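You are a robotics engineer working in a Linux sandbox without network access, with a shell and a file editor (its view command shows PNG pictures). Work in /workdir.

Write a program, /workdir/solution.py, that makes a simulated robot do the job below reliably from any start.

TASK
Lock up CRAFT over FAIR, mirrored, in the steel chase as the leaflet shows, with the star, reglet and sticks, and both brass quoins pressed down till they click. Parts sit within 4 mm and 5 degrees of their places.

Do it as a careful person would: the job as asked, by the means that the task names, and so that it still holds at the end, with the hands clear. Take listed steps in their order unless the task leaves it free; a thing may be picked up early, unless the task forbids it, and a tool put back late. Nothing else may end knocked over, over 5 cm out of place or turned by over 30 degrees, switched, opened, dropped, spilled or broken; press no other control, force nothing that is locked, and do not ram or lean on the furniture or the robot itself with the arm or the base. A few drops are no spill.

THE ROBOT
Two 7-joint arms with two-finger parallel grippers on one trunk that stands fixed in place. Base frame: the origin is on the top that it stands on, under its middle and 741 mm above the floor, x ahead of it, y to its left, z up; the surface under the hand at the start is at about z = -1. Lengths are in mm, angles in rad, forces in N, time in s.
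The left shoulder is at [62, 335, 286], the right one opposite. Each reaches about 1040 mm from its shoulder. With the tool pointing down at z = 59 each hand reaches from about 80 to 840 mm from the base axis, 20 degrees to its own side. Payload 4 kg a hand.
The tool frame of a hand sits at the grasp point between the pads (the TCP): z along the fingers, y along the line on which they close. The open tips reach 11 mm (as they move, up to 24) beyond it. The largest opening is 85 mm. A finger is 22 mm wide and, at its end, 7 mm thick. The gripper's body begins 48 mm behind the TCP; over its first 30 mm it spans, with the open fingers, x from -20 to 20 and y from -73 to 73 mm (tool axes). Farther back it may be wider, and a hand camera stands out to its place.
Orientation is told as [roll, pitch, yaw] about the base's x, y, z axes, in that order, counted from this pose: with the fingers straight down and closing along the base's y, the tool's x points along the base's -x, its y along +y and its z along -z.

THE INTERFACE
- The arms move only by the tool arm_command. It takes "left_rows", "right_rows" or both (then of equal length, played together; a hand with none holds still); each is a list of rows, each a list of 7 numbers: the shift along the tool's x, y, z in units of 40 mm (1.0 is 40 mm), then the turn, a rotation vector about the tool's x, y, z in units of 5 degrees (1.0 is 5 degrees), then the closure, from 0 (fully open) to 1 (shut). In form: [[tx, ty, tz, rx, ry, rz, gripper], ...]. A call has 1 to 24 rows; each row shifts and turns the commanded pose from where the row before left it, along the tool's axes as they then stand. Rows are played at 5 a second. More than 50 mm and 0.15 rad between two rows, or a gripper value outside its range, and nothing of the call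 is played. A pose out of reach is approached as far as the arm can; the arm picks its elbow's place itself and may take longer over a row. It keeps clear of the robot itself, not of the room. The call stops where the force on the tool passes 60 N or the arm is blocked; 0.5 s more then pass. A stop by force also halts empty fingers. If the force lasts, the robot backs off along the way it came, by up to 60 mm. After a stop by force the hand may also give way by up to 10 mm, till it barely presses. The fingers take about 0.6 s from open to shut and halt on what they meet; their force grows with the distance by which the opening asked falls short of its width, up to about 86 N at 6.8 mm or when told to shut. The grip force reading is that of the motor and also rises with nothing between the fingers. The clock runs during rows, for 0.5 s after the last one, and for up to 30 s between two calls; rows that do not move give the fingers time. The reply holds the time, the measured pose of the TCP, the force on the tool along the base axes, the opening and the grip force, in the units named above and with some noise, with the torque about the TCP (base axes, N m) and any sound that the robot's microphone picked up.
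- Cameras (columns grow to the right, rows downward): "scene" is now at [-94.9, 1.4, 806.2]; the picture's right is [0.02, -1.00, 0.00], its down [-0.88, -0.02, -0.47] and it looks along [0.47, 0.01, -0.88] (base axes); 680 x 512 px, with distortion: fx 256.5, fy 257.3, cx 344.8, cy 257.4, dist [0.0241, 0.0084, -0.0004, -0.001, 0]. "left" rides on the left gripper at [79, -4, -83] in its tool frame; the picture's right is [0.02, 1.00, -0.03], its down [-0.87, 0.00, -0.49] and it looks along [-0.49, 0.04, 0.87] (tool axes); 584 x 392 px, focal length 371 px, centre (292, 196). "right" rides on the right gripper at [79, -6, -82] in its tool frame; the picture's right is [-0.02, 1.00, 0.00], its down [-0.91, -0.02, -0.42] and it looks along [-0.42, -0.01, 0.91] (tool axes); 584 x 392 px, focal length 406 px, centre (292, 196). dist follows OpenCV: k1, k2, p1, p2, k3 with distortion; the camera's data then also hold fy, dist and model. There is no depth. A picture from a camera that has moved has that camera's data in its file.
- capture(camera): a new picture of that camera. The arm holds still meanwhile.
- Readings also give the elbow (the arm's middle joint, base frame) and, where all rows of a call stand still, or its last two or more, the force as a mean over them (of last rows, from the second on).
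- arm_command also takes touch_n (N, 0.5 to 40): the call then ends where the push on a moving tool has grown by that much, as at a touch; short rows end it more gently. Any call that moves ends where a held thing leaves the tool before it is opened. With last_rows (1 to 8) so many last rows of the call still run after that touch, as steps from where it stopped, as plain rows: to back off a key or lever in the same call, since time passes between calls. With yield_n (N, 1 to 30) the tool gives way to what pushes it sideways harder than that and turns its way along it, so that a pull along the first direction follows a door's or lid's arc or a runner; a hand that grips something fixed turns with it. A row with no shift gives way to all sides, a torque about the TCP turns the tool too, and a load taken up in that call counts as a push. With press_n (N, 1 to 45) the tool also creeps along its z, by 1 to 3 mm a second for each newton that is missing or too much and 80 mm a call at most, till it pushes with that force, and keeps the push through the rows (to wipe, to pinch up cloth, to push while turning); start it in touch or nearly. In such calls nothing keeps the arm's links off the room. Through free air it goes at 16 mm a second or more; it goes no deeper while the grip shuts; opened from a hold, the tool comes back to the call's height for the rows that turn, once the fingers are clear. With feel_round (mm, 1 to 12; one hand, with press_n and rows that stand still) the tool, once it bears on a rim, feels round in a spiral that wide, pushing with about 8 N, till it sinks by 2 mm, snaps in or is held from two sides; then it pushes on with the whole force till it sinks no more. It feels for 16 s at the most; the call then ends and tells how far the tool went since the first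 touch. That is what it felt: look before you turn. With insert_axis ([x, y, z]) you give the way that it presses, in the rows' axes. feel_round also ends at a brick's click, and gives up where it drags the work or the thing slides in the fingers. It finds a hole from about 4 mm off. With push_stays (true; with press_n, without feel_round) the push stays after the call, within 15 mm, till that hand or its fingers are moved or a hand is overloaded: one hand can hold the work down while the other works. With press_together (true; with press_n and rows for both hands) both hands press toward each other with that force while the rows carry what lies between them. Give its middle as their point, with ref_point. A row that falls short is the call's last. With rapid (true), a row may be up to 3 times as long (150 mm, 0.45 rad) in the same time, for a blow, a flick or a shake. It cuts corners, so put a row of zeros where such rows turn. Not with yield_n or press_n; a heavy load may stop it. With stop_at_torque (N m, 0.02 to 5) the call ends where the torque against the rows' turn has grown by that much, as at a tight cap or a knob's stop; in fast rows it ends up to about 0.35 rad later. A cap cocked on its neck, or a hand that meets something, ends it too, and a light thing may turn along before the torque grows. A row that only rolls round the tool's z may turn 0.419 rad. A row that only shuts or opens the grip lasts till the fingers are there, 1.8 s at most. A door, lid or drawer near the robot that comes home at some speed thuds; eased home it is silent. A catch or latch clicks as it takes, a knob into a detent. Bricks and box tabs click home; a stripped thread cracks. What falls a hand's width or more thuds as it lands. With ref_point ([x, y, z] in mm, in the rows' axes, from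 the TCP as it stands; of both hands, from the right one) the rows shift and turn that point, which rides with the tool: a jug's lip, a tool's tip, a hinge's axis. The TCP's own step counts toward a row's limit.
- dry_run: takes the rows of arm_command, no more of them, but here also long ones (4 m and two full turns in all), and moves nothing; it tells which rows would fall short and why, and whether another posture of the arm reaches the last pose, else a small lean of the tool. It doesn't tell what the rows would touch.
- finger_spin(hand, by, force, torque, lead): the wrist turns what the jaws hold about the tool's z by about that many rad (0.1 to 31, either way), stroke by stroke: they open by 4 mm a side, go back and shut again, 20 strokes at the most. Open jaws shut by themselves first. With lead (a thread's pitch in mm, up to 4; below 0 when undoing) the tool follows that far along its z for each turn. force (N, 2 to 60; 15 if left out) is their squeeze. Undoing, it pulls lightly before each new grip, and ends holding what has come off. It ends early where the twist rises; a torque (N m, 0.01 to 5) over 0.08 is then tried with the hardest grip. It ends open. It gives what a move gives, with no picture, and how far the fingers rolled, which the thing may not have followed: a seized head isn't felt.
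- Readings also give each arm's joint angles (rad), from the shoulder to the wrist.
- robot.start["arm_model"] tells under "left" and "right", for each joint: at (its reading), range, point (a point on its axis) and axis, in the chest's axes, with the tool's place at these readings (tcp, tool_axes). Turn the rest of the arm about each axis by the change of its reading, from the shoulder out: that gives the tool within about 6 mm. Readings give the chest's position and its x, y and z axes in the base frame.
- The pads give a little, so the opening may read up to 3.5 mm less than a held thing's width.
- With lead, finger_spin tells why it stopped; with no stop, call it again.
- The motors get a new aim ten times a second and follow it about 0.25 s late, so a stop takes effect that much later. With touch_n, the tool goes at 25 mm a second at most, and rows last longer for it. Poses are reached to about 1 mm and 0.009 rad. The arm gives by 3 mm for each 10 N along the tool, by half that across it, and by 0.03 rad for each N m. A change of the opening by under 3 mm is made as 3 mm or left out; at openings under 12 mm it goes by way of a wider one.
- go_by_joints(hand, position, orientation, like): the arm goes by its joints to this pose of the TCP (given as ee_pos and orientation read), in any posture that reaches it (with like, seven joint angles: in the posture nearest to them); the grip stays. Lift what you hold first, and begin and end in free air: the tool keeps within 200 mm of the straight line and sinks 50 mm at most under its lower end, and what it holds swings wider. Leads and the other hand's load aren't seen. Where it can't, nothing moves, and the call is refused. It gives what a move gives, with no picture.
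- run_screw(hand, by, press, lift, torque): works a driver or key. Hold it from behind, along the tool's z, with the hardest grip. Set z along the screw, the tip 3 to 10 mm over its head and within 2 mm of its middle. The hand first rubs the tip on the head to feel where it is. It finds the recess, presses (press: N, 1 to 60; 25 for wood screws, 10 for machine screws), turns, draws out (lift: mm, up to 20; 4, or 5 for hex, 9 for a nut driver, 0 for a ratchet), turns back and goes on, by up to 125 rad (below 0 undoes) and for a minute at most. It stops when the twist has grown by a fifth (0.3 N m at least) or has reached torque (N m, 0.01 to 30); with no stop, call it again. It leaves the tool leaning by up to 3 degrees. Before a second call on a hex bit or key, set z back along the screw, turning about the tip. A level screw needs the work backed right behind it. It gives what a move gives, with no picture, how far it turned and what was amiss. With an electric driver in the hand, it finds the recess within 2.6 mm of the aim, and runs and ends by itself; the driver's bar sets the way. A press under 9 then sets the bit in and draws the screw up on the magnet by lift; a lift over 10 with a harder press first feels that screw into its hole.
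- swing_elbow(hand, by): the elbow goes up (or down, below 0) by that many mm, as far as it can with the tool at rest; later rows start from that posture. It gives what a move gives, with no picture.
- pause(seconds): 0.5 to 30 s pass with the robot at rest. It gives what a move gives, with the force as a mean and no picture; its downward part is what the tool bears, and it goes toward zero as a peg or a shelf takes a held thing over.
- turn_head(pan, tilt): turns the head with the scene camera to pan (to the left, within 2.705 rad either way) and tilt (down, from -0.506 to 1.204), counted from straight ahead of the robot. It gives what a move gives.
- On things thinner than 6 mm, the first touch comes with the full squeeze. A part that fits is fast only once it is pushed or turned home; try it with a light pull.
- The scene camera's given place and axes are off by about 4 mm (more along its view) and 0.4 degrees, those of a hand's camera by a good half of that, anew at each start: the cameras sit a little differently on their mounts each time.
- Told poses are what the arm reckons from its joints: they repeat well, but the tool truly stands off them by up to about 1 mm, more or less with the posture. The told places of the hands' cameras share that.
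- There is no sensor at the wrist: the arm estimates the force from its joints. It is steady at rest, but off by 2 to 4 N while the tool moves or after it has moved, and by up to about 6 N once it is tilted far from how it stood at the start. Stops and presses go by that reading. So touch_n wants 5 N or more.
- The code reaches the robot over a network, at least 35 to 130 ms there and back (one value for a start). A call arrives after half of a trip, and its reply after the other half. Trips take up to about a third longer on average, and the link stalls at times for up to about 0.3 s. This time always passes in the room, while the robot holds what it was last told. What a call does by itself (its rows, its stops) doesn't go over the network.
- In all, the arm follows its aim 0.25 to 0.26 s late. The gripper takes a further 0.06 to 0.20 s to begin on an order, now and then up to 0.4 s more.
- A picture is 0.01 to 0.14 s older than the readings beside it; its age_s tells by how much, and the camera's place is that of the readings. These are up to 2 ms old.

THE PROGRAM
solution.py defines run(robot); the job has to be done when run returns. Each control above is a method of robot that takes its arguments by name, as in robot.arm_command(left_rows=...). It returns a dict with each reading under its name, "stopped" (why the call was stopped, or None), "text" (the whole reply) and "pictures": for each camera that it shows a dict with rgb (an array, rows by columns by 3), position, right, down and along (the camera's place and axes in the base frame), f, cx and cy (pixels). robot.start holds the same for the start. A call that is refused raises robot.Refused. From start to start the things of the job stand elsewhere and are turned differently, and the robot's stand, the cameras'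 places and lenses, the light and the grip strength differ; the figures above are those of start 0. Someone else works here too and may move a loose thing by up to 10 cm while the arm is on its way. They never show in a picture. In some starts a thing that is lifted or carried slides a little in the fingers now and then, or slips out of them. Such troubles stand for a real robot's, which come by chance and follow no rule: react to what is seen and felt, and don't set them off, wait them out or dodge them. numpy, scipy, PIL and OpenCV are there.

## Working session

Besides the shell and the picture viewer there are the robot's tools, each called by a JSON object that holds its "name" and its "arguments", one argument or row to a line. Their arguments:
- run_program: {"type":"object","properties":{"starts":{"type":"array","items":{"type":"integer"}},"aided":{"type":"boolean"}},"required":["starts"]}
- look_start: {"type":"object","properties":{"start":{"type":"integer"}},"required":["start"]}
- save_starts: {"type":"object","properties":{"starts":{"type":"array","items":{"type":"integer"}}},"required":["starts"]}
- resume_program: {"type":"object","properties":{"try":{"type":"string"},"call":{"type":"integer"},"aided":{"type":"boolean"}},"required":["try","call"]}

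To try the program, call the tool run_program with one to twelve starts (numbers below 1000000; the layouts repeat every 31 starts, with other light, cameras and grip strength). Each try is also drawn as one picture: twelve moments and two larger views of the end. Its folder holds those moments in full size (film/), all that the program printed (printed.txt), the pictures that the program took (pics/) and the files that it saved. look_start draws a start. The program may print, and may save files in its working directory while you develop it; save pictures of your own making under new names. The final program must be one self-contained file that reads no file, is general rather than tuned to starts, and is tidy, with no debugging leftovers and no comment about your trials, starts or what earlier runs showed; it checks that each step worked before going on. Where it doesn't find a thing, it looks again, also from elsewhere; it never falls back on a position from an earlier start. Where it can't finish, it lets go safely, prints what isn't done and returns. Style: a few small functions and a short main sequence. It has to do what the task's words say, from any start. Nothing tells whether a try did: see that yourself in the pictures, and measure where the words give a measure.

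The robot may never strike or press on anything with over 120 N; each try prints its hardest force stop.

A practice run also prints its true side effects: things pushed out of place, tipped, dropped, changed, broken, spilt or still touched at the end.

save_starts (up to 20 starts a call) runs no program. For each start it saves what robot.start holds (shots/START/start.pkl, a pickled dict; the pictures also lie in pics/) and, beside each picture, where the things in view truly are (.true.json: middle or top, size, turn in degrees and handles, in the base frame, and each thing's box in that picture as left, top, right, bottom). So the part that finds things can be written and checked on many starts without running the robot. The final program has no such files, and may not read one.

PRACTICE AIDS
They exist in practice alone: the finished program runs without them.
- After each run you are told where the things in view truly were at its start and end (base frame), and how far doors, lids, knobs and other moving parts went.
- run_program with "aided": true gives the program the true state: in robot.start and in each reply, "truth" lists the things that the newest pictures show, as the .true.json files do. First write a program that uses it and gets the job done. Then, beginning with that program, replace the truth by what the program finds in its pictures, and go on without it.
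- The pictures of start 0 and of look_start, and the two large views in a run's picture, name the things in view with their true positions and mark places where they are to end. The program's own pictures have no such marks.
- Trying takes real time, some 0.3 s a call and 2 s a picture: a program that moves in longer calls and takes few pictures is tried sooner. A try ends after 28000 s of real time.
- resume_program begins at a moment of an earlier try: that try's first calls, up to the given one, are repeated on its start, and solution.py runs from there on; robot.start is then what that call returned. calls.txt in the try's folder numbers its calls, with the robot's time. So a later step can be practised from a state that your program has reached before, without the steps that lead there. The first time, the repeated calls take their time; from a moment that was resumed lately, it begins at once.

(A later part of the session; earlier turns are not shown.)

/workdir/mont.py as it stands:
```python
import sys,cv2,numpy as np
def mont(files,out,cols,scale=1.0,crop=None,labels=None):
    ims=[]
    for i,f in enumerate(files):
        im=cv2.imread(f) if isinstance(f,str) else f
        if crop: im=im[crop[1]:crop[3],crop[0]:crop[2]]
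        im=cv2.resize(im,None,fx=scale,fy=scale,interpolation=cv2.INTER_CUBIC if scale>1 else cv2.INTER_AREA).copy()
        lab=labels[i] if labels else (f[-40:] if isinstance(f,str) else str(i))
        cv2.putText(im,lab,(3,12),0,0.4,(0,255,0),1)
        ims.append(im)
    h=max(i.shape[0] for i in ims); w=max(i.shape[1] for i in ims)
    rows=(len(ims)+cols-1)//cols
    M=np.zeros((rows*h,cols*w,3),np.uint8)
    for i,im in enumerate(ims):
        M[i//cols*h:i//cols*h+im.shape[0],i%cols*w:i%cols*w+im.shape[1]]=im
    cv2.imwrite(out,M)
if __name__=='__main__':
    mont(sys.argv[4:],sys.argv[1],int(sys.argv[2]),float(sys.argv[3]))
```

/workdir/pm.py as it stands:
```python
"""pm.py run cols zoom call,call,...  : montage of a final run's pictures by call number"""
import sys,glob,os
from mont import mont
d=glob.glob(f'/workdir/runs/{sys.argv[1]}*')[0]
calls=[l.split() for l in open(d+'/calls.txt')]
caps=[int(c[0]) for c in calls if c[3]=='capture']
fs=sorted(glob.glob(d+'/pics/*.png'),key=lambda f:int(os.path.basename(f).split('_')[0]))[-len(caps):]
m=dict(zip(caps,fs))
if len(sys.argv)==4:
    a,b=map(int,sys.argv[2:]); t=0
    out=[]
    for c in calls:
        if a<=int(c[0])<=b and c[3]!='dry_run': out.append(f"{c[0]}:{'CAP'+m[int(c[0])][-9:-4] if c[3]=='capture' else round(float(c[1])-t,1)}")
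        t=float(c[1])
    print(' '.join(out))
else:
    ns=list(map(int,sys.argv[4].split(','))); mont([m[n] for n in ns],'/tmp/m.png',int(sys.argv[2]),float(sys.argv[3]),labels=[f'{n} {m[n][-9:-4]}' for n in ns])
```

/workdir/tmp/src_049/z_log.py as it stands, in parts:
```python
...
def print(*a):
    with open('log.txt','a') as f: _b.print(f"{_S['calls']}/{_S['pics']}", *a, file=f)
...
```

View /workdir/runs/049_start447/film.png

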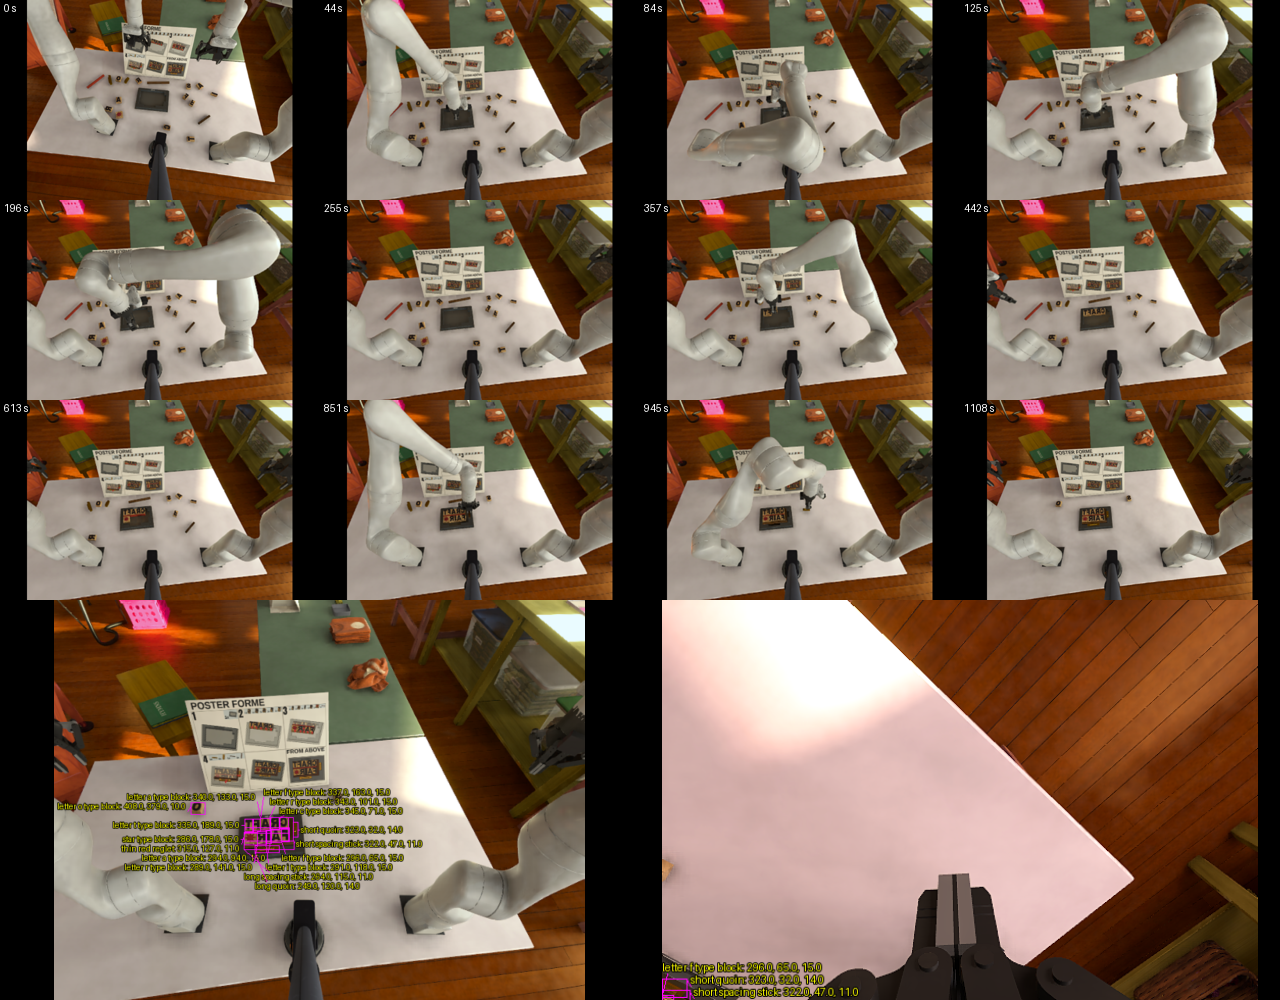

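```bash
cd /workdir && grep -n "stopped\|press_n\|touch_n" solution.py; grep -n "^def \|^class " solution.py | tail -45; awk '/^def press_quoin|^def lock|^def press_home/,/^$/' solution.py | head -60; tail -150 solution.py
```

```text
774:            if self.reply["stopped"] or "out of reach" in self.reply["text"]:
784:            if self.move(pose, step=step, touch_n=touch):
792:            raise Trouble(f"the {self.name} hand stopped on its way: {self.reply['stopped']}")
1529:        hand.move(pose, step=3, touch_n=16)
1556:    hand.move(end, step=3, touch_n=9)
1583:            hand.move(*[hand.aim] * 6, press_n=force)
859:def hull(obstacle):
866:def distance(points, solids):
876:def room(hand, poses, balls, solids):
892:def route(hand, start, goal, balls, solids, patience=1):
926:def coarse(path, count=7):
931:def effort(hand, poses):
940:class Bench:
1140:def find_fixtures(bench):
1162:def calibrate(bench, hand):
1191:class Grip:
1212:def withdrawn(poses, by):
1218:def crowding(hand, poses, opening, solids, clearance):
1229:def grips_on(bench, part, variants, gape=GAPE):
1253:def slanting_grips(bench, part):
1262:def free_spots(bench, part, rest):
1280:def delivery_costs(bench, grip, targets, clearance=1):
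1287:def first_feasible(bench, options):
1301:def plan_direct(bench, part, target):
1315:def plan_relay(bench, part, rest):
1327:def plan_handover(bench, part):
1351:def take(bench, grip, leeway):
1366:def let_go(hand, gape):
1372:def carry_to(bench, grip, target):
1380:def lay_down(bench, grip, spot):
1388:def put_aside(bench, grip):
1399:def pick_out(bench, part):
1414:class Place:
1425:def line_of_type(kinds, y, tips):
1451:def over(bench, place, x, y, height, dip=0):
1456:def plan_for(bench, part, place):
1463:def locate(bench, place):
1490:def fetch(bench, place):
1512:def set_in(bench, grip, place):
1536:def approach(bench, tips, opening):
1550:def push_reglet(bench, place):
1560:def feel_top(bench, place):
1573:def press_quoin(bench, place):
1590:def is_in_place(bench, part, place):
1599:def make_sure(bench, place):
1612:def retrieve(bench, place):
1633:def recover(bench):
1648:def persist(bench, step, *arguments):
1660:def lock_in(bench, place):
1671:def clear_view(bench):
1681:def run(robot):
def press_quoin(bench, place):
    """Presses a quoin ever harder with the shut fingers; tells whether it has clicked home."""
    def is_home():
        return any(hand.clicked for hand in bench.hands) and abs(hand.measured()[2] - home[2]) < 2.5

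def lock_in(bench, place):
    """Brings a part to its place, from the table or from where a failed attempt has left it."""
    near = length(bench.last_seen - bench.middle()) < 260 or bench.whim > 2
    there = bench.released and near and retrieve(bench, place)
    if not there:
        set_in(bench, fetch(bench, place), place)
    if not (there and place.kind in WIDTHS or make_sure(bench, place)):
        raise Trouble(f"the {place.kind} is not in its place")
    bench.tick_off(place)

            return hand, poses
    raise Trouble("no hand gets over the chase")


def push_reglet(bench, place):
    """Pushes the reglet against the first line with the sides of both fingers."""
    tips = [bench.in_forme(place.x, y, FLOOR) @ frame([0, -11, 2.5, 90]) for y in (-76, -47, -52)]
    hand, (start, end, back) = approach(bench, tips, 70)
    if hand.feel(start, 5, 7):
        raise Trouble("the fingers do not get behind the reglet")
    hand.move(end, step=3, touch_n=9)
    hand.follow([back, raised(back, 45)])


def feel_top(bench, place):
    """Touches a block's face or a stick's outer edge with the shut fingers; tells whether it
    stands as high as it should."""
    height = (FLOOR + np.ptp(bounds(place.kind)[:, 2])) * bench.scale
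    top = over(bench, place, *place.way[-1][:2], height)
    aside = [3, 0, 0, 90] if place.kind in WIDTHS else [0, 5.5 if place.yaw else -5.5, 0]
    hand, (home,) = approach(bench, [top @ frame(aside)], 0)
    hand.feel(raised(home, -6), 2.5, 6)
    height = hand.measured()[2] - home[2]
    hand.follow([raised(home, 45)])
    return -1.8 < height < 2.5


def press_quoin(bench, place):
    """Presses a quoin ever harder with the shut fingers; tells whether it has clicked home."""
    def is_home():
        return any(hand.clicked for hand in bench.hands) and abs(hand.measured()[2] - home[2]) < 2.5

    top = over(bench, place, *place.way[-1][:2], (WALL + 6) * bench.scale)
    hand, (home,) = approach(bench, [top], 0)
    hand.feel(raised(home, -4), 2.5, 6)
    for force in (20, 32, 45):
        if not is_home() and -2.5 < hand.measured()[2] - home[2] < 10:
            hand.move(*[hand.aim] * 6, press_n=force)
            hand.trust_reading(1)
    locked = is_home()
    hand.follow([raised(home, 45)])
    return locked


def is_in_place(bench, part, place):
    """Whether a part is seen so near its place that packing and locking do the rest."""
    off = np.linalg.inv(frame(bench.seat(place).pose)) @ frame(part.pose)
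    askew = np.abs(wrap(heading(off[:3, 0]) - np.array(turns(part.kind)))).min()
    near = (np.abs(off[:3, 3]) < (5.5, 5.5, 9 if part.kind in QUOINS else 5)).all()
    square = askew < (13 if part.kind in WIDTHS else 8)
    return part.score > 50 and near and square and part.is_upright()


def make_sure(bench, place):
    """Brings home a part that has been set in; tells whether it is heard, felt or seen there."""
    if place.kind in QUOINS:
        return press_quoin(bench, place)
    if place.kind in STICKS:
        return feel_top(bench, place)
    if place.kind == "reglet":
        push_reglet(bench, place)
    picture = bench.view_chase(bench.nearest_hand())
    due = bench.seat(place)
    return is_in_place(bench, refine(Patch(picture, due.pose[:3], .6), due, bench.scale), place)


def retrieve(bench, place):
    """Seeks a part in and around the chase, and takes it out unless it is in its place; tells
    whether it is."""
    hand = bench.nearest_hand()
    bench.view_chase(hand)
    if place.kind in STICKS and feel_top(bench, place):
        return True
    pictures = bench.survey(hand)
    bench.follow_chase(pictures, 3)
    spots = grid(range(-20, 200, 42), range(-140, 40, 42), (FLOOR, WALL + 2))
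    grounds = carry(bench.forme, spots * bench.scale)
    part = find_fallen(pictures, place.kind, bench.scale, grounds, bench.loose, bench.seated())
    unclear = part.score < 60 and place.kind in WIDTHS
    if is_in_place(bench, part, place) or unclear and feel_top(bench, place):
        return True
    gap = distance(np.vstack([part.corners(), part.pose[:3]]), bench.chase()).min()
    if part.score > 40 and gap < 15:
        pick_out(bench, part)
    return False


def recover(bench):
    """Frees the hands after a failed step; what is still held goes back on the table."""
    for hand in sorted(bench.hands, key=Hand.holds):
        with suppress(Trouble):
            if hand.holds():
                put_aside(bench, hand.grip)
        with suppress(Trouble):
            if hand.grip:
                bench.lose_track(hand)
                let_go(hand, 8)
            elif hand.aim[2] < 130:
                hand.move(withdrawn(hand.aim, 50), step=15)
            bench.park(hand)


def persist(bench, step, *arguments):
    """Does a step; after a failure it frees the hands and tries in another way."""
    for bench.whim in (0, 1, 2, 3, 4, 5, 1, 2, 3, 4):
        try:
            return step(bench, *arguments)
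        except (Trouble, bench.robot.Refused) as trouble:
            print(f"A step has failed: {trouble}.")
            recover(bench)
            reason = str(trouble)
    raise Trouble(reason)


def lock_in(bench, place):
    """Brings a part to its place, from the table or from where a failed attempt has left it."""
    near = length(bench.last_seen - bench.middle()) < 260 or bench.whim > 2
    there = bench.released and near and retrieve(bench, place)
    if not there:
        set_in(bench, fetch(bench, place), place)
    if not (there and place.kind in WIDTHS or make_sure(bench, place)):
        raise Trouble(f"the {place.kind} is not in its place")
    bench.tick_off(place)


def clear_view(bench):
    """Turns the head to the table, and takes both arms up and out to their sides."""
    bench.robot.turn_head(pan=0, tilt=1)
    for hand in bench.hands:
        hand.move(np.r_[hand.aim[:2], 400, hand.aim[3:]])
    for hand in bench.hands:
        hand.move(np.r_[400, 380 * hand.side, 400, hand.aim[3:]])
        hand.straighten()


def run(robot):
    bench = Bench(robot)
    try:
        clear_view(bench)
        persist(bench, find_fixtures)
        for hand in bench.hands:
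            persist(bench, calibrate, hand)
        bench.search([place.kind for place in PLACES] + ["spare"] * len(SPARE))
        for place in PLACES:
            persist(bench, lock_in, place)
        print("The forme is locked up: both quoins have clicked.")
    except (Trouble, robot.Refused) as trouble:
        missing = ", ".join(place.kind for place in PLACES[len(bench.done):])
        print(f"Not done, since {trouble}. Not in place: {missing}.")
    recover(bench)
```

```bash
cd /workdir && for s in 437 439 441 444 447 456; do n=$(wc -l < runs/049_start$s/calls.txt); echo $s $(python3 pm.py 049_start$s $((n-20)) $n); done
```

```text
437 589:1.8 590:1.4 592:2.8 593:CAP_left 594:1.5 595:1.8 596:1.4 597:1.1 598:1.4 599:1.4 601:1.2 602:3.7 603:1.2 604:2.0 605:1.2 606:1.6 608:5.4 609:1.8
439 556:CAPright 557:1.6 558:1.8 559:1.4 560:1.3 561:1.4 562:1.6 564:1.2 565:3.9 566:1.5 567:2.0 568:2.0 569:2.0 570:1.2 571:1.6 573:5.5 574:1.7 575:11.7 576:1.2
441 574:1.4 576:3.2 577:CAPright 578:2.0 579:1.8 580:1.3 581:1.2 582:1.4 583:1.3 585:1.2 586:3.9 587:1.3 588:1.2 589:1.6 591:5.4 592:2.4 593:11.6 594:1.1
444 544:1.8 545:1.3 547:3.1 548:CAPright 549:1.6 550:1.7 551:1.4 552:1.1 553:1.4 554:1.3 556:1.1 557:3.7 558:1.4 559:2.0 560:1.1 561:1.6 563:5.5 564:1.6
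447 607:1.6 608:1.6 610:3.6 611:CAPright 612:1.5 613:1.7 614:1.4 615:1.2 616:1.4 617:1.4 619:1.2 620:3.9 621:1.4 622:2.0 623:1.1 624:1.6 626:5.4 627:2.2
456 508:4.0 509:CAPright 510:1.6 511:2.0 512:1.4 513:1.2 514:1.4 515:1.5 517:1.2 518:3.9 519:1.2 520:2.1 521:2.0 522:1.2 523:1.6 525:5.4 526:1.6 527:17.6 528:1.2
```

```bash
cd /workdir && sed -n 755,800p solution.py && cp tmp/solution_049.py solution.py && cat >> solution.py <<'EOF'


_run = run


class _Log:
    def __init__(self, robot):
        self._r = robot
        self._n = 0

    def __getattr__(self, name):
        a = getattr(self._r, name)
        if name in ("start", "Refused") or not callable(a):
            return a

        def call(*p, **k):
            import traceback
            self._n += 1
            r = a(*p, **k)
            if isinstance(r, dict):
                big = max(np.linalg.norm(r.get(h + "_wrist_force", [0, 0, 0])) for h in ("left", "right"))
                if r.get("stopped") or big > 25:
                    who = ">".join(f.name for f in traceback.extract_stack()[-6:-1])
                    print(self._n, r.get("clock"), name, who, {q: v for q, v in k.items() if "rows" not in q},
                          "|", r.get("stopped"), "|", r.get("left_wrist_force"), r.get("right_wrist_force"),
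                          r.get("left_ee_pos"), r.get("right_ee_pos"))
            return r
        return call


def run(robot):
    _run(_Log(robot))
EOF
```

```text
        turns = Rotation.from_matrix(steps[:, :3, :3]).as_rotvec(degrees=True)
        closure = np.full(len(steps), 1 - self.opening / 85)
        return {f"{self.name}_rows": np.c_[steps[:, :3, 3] / 40, turns / 5, closure].tolist()}

    def trust_reading(self, share):
        """Draws the pose that is believed to be commanded toward the measured one."""
        miss = self.measured() - self.aim
        self.aim = self.aim + share * np.r_[miss[:3], wrap(miss[3:])]

    def move(self, *poses, step=40, **options):
        """Goes through the poses; tells whether it arrived without a stop."""
        path = np.vstack([divide([self.aim, *poses], step), poses[-1]])
        for first in range(0, len(path), 24):
            self.reply = self.robot.arm_command(**self.rows(path[first:first + 24]), **options)
            self.aim = path[first:first + 24][-1]
            self.clicked |= bool(re.search("heard:.*(snap|click)", self.reply["text"]))
            if self.grip and not self.holds():
                self.trust_reading(1)
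                raise Trouble(f"the {self.grip.part.kind} has left the fingers")
            if self.reply["stopped"] or "out of reach" in self.reply["text"]:
                self.trust_reading(1)
                return False
        return True

    def feel(self, pose, step, force):
        """Goes toward a pose till it touches something; tells whether it has. The force reading
        is rough, so a touch counts only if a firmer try gets no farther."""
        for touch in (force, force + 2, force + 3, force + 4):
            before = self.measured()[:3]
            if self.move(pose, step=step, touch_n=touch):
                return False
            if touch > force and length(self.measured()[:3] - before) < 1:
                break
        return True

    def follow(self, path):
        if not self.move(*path):
            raise Trouble(f"the {self.name} hand stopped on its way: {self.reply['stopped']}")
        self.trust_reading(.3)

    def can_follow(self, path):
        try:
            text = self.robot.dry_run(**self.rows(path))["text"]
            return "fall short" not in text
        except self.robot.Refused:
            return False
```

{"name": "run_program", "arguments": {
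  "starts": [447]
}}

```text
start 447: the program ran to its end; ended at 854 s after 430 calls; force stops 0; side effects: none; picture: runs/050_start447/film.png
truly, at the start (base frame, mm): letter c type block middle [134.0, -26.0, 11.0], turned 1.0 degrees; letter r type block middle [426.0, 235.0, 11.0], turned -43.0 degrees; letter a type block middle [245.0, 323.0, 11.0], turned -70.0 degrees; letter f type block middle [373.0, -113.0, 11.0], turned -118.0 degrees; letter t type block middle [98.0, -173.0, 11.0], turned 11.0 degrees; letter f type block middle [333.0, -159.0, 11.0], turned 69.0 degrees; letter a type block middle [480.0, -198.0, 11.0], turned -46.0 degrees; letter i type block middle [433.0, -297.0, 11.0], turned -13.0 degrees; letter r type block middle [168.0, 363.0, 11.0], turned -1.0 degrees; star type block middle [146.0, 285.0, 11.0], turned -156.0 degrees; thin red reglet middle [353.0, 533.0, 7.0], turned 151.0 degrees; short spacing stick middle [237.0, -244.0, 7.0], turned 137.0 degrees; long spacing stick middle [444.0, 93.0, 7.0], turned -76.0 degrees; short quoin middle [413.0, 323.0, 7.0], turned -102.0 degrees; long quoin middle [388.0, 440.0, 7.0], turned -151.0 degrees; poster leaflet middle [596.0, 142.0, 141.0], turned -84.0 degrees
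truly, at the end (base frame, mm): letter c type block middle [134.0, -26.0, 11.0], turned 1.0 degrees; letter r type block middle [426.0, 235.0, 11.0], turned -43.0 degrees; letter a type block middle [245.0, 323.0, 11.0], turned -70.0 degrees; letter f type block middle [373.0, -113.0, 11.0], turned -118.0 degrees; letter t type block middle [184.0, -137.0, 11.0], turned 90.0 degrees; letter f type block middle [333.0, -159.0, 11.0], turned 69.0 degrees; letter a type block middle [480.0, -198.0, 11.0], turned -46.0 degrees; letter i type block middle [433.0, -297.0, 11.0], turned -13.0 degrees; letter r type block middle [168.0, 363.0, 11.0], turned -1.0 degrees; star type block middle [146.0, 285.0, 11.0], turned -156.0 degrees; thin red reglet middle [353.0, 533.0, 7.0], turned 151.0 degrees; short spacing stick middle [237.0, -244.0, 7.0], turned 137.0 degrees; long spacing stick middle [444.0, 93.0, 7.0], turned -76.0 degrees; short quoin middle [413.0, 323.0, 7.0], turned -102.0 degrees; long quoin middle [388.0, 440.0, 7.0], turned -151.0 degrees; letter o type block middle [408.0, 379.0, 10.0], turned -91.0 degrees
nd persist>lock_in>set_in>feel>move {'touch_n': 10} | stopped in row 3 (left hand): the force on the tool changed by as much as was asked; the commanded pose now lies on the row's line, as far along as the tool got | [-1.2, -0.6, 0.4] [-1.9, -0.2, -0.3] [279.7, 38.8, 51.4] [330.1, -539.5, 338.3]
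A step has failed: the T does not go down.
365 751.4 arm_command persist>lock_in>set_in>feel>move {'touch_n': 8} | stopped in row 5 (left hand): the force on the tool changed by as much as was asked; the commanded pose now lies on the row's line, as far along as the tool got | [-0.7, 1.4, 1.5] [-2.1, 0.1, -0.2] [278.4, 40.1, 51.3] [330.1, -539.5, 338.3]
366 752.5 arm_command persist>lock_in>set_in>feel>move {'touch_n': 10} | stopped in row 3 (left hand): the force on the tool changed by as much as was asked; the commanded pose now lies on the row's line, as far along as the tool got | [-0.8, 1.8, 1.0] [-2.1, 0.0, -0.2] [278.5, 40.0, 51.3] [330.1, -539.5, 338.3]
A step has failed: the T does not go down.
392 794.5 arm_command persist>lock_in>set_in>feel>move {'touch_n': 8} | stopped in row 5 (left hand): the force on the tool changed by as much as was asked; the commanded pose now lies on the row's line, as far along as the tool got | [0.4, -0.3, 1.8] [-2.1, 0.0, -0.2] [278.6, 38.4, 52.0] [330.1, -539.5, 338.3]
393 795.7 arm_command persist>lock_in>set_in>feel>move {'touch_n': 10} | stopped in row 3 (left hand): the force on the tool changed by as much as was asked; the commanded pose now lies on the row's line, as far along as the tool got | [-0.3, -0.3, -0.9] [-2.0, 0.0, -0.3] [278.8, 39.3, 51.9] [330.1, -539.5, 338.3]
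A step has failed: the T does not go down.
419 834.0 arm_command persist>lock_in>set_in>feel>move {'touch_n': 8} | stopped in row 5 (left hand): the force on the tool changed by as much as was asked; the commanded pose now lies on the row's line, as far along as the tool got | [-1.0, 2.2, -0.8] [-2.0, 0.0, -0.2] [278.7, 39.5, 51.4] [330.1, -539.5, 338.3]
420 835.1 arm_command persist>lock_in>set_in>feel>move {'touch_n': 10} | stopped in row 3 (left hand): the force on the tool changed by as much as was asked; the commanded pose now lies on the row's line, as far along as the tool got | [-1.5, 1.7, -0.8] [-2.1, -0.2, -0.2] [279.0, 39.1, 51.4] [330.1, -539.5, 338.3]
A step has failed: the T does not go down.
Not done, since the T does not go down. Not in place: T, F, A, R, C, reglet, star, R, I, A, F, short stick, long stick, short quoin, long quoin.
```

```bash
cd /workdir && cp solution.py tmp/solution_050_log.py && cp tmp/solution_049.py solution.py && cut -c1-90,200-420 runs/050_start447/printed.txt | head -40; python3 pm.py 050_start447 0 140 | fold -w 220; ls src; cat build.sh final.sh; wc -l src/*
```

```text
15 43.9 arm_command run>persist>calibrate>feel>move {'touch_n': 5} | stopped in row 14 (lee, as far along as the tool got | [-1.3, 3.1, 0.1] [-1.4, 0.0, 0.7] [310.2, 104.1, 27.4] [329.5, -540.1, 339.6]
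16 45.1 arm_command run>persist>calibrate>feel>move {'touch_n': 7} | stopped in row 3 (lef, as far along as the tool got | [-0.4, 2.0, -2.0] [-1.3, 0.3, 0.8] [310.2, 104.0, 27.4] [329.5, -540.1, 339.6]
45 112.7 arm_command run>persist>calibrate>feel>move {'touch_n': 5} | stopped in row 15 (rine, as far along as the tool got | [-1.6, 0.0, 0.1] [-1.3, -0.2, 1.2] [329.1, 540.2, 338.4] [303.2, 105.5, 27.6]
46 114.1 arm_command run>persist>calibrate>feel>move {'touch_n': 7} | stopped in row 4 (rine, as far along as the tool got | [-1.5, 0.0, 0.1] [-1.6, -0.3, 0.8] [329.1, 540.2, 338.4] [303.4, 105.4, 27.6]
A step has failed: the chase is not seen clearly.
82 198.6 arm_command run>persist>calibrate>feel>move {'touch_n': 5} | stopped in row 14 (rine, as far along as the tool got | [-1.5, 2.7, 1.3] [-1.6, 0.7, 2.0] [329.4, 540.0, 338.7] [304.7, 105.3, 27.5]
83 199.9 arm_command run>persist>calibrate>feel>move {'touch_n': 7} | stopped in row 4 (rine, as far along as the tool got | [-1.5, 2.8, 1.2] [-1.3, 0.6, 1.3] [329.4, 540.0, 338.7] [304.9, 105.5, 27.5]
174 458.2 arm_command persist>lock_in>set_in>feel>move {'touch_n': 8} | stopped in row 5 (ine, as far along as the tool got | [0.1, 1.6, 0.3] [-2.1, -0.1, -0.2] [279.6, 39.9, 51.7] [330.1, -539.5, 338.3]
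175 459.4 arm_command persist>lock_in>set_in>feel>move {'touch_n': 10} | stopped in row 3 line, as far along as the tool got | [1.6, 1.3, -1.0] [-2.2, -0.2, -0.3] [279.4, 39.6, 51.7] [330.1, -539.5, 338.3]
A step has failed: the T does not go down.
203 503.1 arm_command persist>lock_in>set_in>feel>move {'touch_n': 8} | stopped in row 5 (ine, as far along as the tool got | [-0.6, 0.1, 0.1] [-2.2, -0.1, -0.2] [279.6, 39.9, 52.6] [330.1, -539.5, 338.3]
204 504.4 arm_command persist>lock_in>set_in>feel>move {'touch_n': 10} | stopped in row 3 line, as far along as the tool got | [0.2, 1.5, -0.9] [-2.3, 0.0, -0.2] [279.6, 39.9, 52.6] [330.1, -539.5, 338.3]
A step has failed: the T does not go down.
230 546.2 arm_command persist>lock_in>set_in>feel>move {'touch_n': 8} | stopped in row 5 (ine, as far along as the tool got | [-2.3, 0.7, 0.6] [-2.1, 0.0, -0.1] [278.6, 35.2, 51.9] [330.1, -539.5, 338.3]
231 547.3 arm_command persist>lock_in>set_in>feel>move {'touch_n': 10} | stopped in row 3 line, as far along as the tool got | [-2.4, -0.7, -0.2] [-2.0, -0.1, 0.0] [278.9, 35.1, 51.8] [330.1, -539.5, 338.3]
A step has failed: the T does not go down.
257 586.8 arm_command persist>lock_in>set_in>feel>move {'touch_n': 8} | stopped in row 5 (ine, as far along as the tool got | [-1.0, 0.6, 0.7] [-2.0, -0.3, -0.1] [278.8, 40.9, 51.6] [330.1, -539.5, 338.3]
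258 588.0 arm_command persist>lock_in>set_in>feel>move {'touch_n': 10} | stopped in row 3 line, as far along as the tool got | [-1.5, 0.8, 0.6] [-2.0, -0.3, -0.4] [279.1, 40.2, 51.7] [330.1, -539.5, 338.3]
A step has failed: the T does not go down.
284 629.2 arm_command persist>lock_in>set_in>feel>move {'touch_n': 8} | stopped in row 5 (ine, as far along as the tool got | [0.6, -1.5, 0.2] [-2.0, -0.2, -0.3] [278.9, 39.4, 51.8] [330.1, -539.5, 338.3]
285 630.4 arm_command persist>lock_in>set_in>feel>move {'touch_n': 10} | stopped in row 3 line, as far along as the tool got | [0.2, -0.7, 0.3] [-2.1, -0.2, -0.1] [278.9, 39.8, 51.8] [330.1, -539.5, 338.3]
A step has failed: the T does not go down.
311 668.9 arm_command persist>lock_in>set_in>feel>move {'touch_n': 8} | stopped in row 5 (ine, as far along as the tool got | [-3.2, 1.6, 0.1] [-2.1, -0.1, -0.2] [278.8, 39.8, 52.6] [330.1, -539.5, 338.3]
312 670.0 arm_command persist>lock_in>set_in>feel>move {'touch_n': 10} | stopped in row 3 line, as far along as the tool got | [-3.2, 1.1, -1.9] [-2.0, -0.1, -0.1] [278.9, 39.5, 52.6] [330.1, -539.5, 338.3]
A step has failed: the T does not go down.
338 711.8 arm_command persist>lock_in>set_in>feel>move {'touch_n': 8} | stopped in row 5 (ine, as far along as the tool got | [-1.0, 0.4, 0.1] [-2.1, 0.0, -0.1] [279.6, 38.7, 51.4] [330.1, -539.5, 338.3]
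339 713.0 arm_command persist>lock_in>set_in>feel>move {'touch_n': 10} | stopped in row 3 line, as far along as the tool got | [-1.2, -0.6, 0.4] [-1.9, -0.2, -0.3] [279.7, 38.8, 51.4] [330.1, -539.5, 338.3]
A step has failed: the T does not go down.
365 751.4 arm_command persist>lock_in>set_in>feel>move {'touch_n': 8} | stopped in row 5 (ine, as far along as the tool got | [-0.7, 1.4, 1.5] [-2.1, 0.1, -0.2] [278.4, 40.1, 51.3] [330.1, -539.5, 338.3]
366 752.5 arm_command persist>lock_in>set_in>feel>move {'touch_n': 10} | stopped in row 3 line, as far along as the tool got | [-0.8, 1.8, 1.0] [-2.1, 0.0, -0.2] [278.5, 40.0, 51.3] [330.1, -539.5, 338.3]
A step has failed: the T does not go down.
392 794.5 arm_command persist>lock_in>set_in>feel>move {'touch_n': 8} | stopped in row 5 (ine, as far along as the tool got | [0.4, -0.3, 1.8] [-2.1, 0.0, -0.2] [278.6, 38.4, 52.0] [330.1, -539.5, 338.3]
393 795.7 arm_command persist>lock_in>set_in>feel>move {'touch_n': 10} | stopped in row 3 line, as far along as the tool got | [-0.3, -0.3, -0.9] [-2.0, 0.0, -0.3] [278.8, 39.3, 51.9] [330.1, -539.5, 338.3]
A step has failed: the T does not go down.
419 834.0 arm_command persist>lock_in>set_in>feel>move {'touch_n': 8} | stopped in row 5 (ine, as far along as the tool got | [-1.0, 2.2, -0.8] [-2.0, 0.0, -0.2] [278.7, 39.5, 51.4] [330.1, -539.5, 338.3]
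420 835.1 arm_command persist>lock_in>set_in>feel>move {'touch_n': 10} | stopped in row 3 line, as far along as the tool got | [-1.5, 1.7, -0.8] [-2.1, -0.2, -0.2] [279.0, 39.1, 51.4] [330.1, -539.5, 338.3]
A step has failed: the T does not go down.
Not done, since the T does not go down. Not in place: T, F, A, R, C, reglet, star, R, I, A
1:1.2 2:1.6 3:1.4 4:1.8 5:9.4 6:1.1 7:2.6 8:9.6 9:1.1 10:CAPscene 12:5.5 13:1.0 14:1.0 15:3.4 16:1.2 17:1.2 19:3.6 20:CAP_left 22:3.0 23:CAP_left 25:3.4 26:CAP_left 28:3.4 29:CAP_left 31:3.2 32:CAP_left 34:3.2 35:CAP_lef
t 37:5.4 38:1.2 39:6.2 40:1.2 42:6.1 43:2.0 44:1.0 45:3.7 46:1.4 47:1.9 49:5.4 50:0.8 51:CAPright 53:2.8 54:CAPright 56:3.4 57:CAPright 59:3.4 60:CAPright 62:2.5 63:CAPright 65:3.2 66:CAPright 68:5.4 69:2.3 70:CAPscene 7
2:5.4 73:1.2 74:CAP_left 76:5.6 77:1.1 79:6.2 80:2.7 81:1.0 82:3.4 83:1.3 84:1.2 86:5.4 87:0.7 88:CAPright 90:2.8 91:CAPright 93:3.3 94:CAPright 96:3.6 97:CAPright 99:2.5 100:CAPright 102:3.2 103:CAPright 105:5.3 106:2.4
 107:2.5 108:1.2 110:4.3 111:CAP_left 113:3.0 114:CAP_left 116:3.4 117:CAP_left 119:2.7 120:CAP_left 122:5.4 123:1.8 124:CAP_left 126:4.3 127:CAP_left 129:5.4 130:5.0 131:CAP_left 133:5.4 134:5.4 135:1.5 136:4.6 137:1.2 
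139:2.8 140:CAPright
a_head.py
b_picture.py
c_edges.py
d_parts.py
d_q_net.py
d_see.py
e_hand.py
f_plan.py
g_bench.py
h_grip.py
i_job.py
z_drop.py
z_log.py
cd /workdir; cat src/[a-i]_*.py src/z_log.py $* > solution.py; python3 -c "import solution"
cd /workdir; cat src/[a-i]_*.py | grep -v '#DEV' | python3 -c "import sys; sys.stdout.write(sys.stdin.read().rstrip()+'\n')" > solution.py; python3 -c "import solution"; wc solution.py
  110 src/a_head.py
  129 src/b_picture.py
   64 src/c_edges.py
  101 src/d_parts.py
   54 src/d_q_net.py
  230 src/d_see.py
  157 src/e_hand.py
   95 src/f_plan.py
  257 src/g_bench.py
  229 src/h_grip.py
  299 src/i_job.py
   10 src/z_drop.py
   31 src/z_log.py
 1766 total
```

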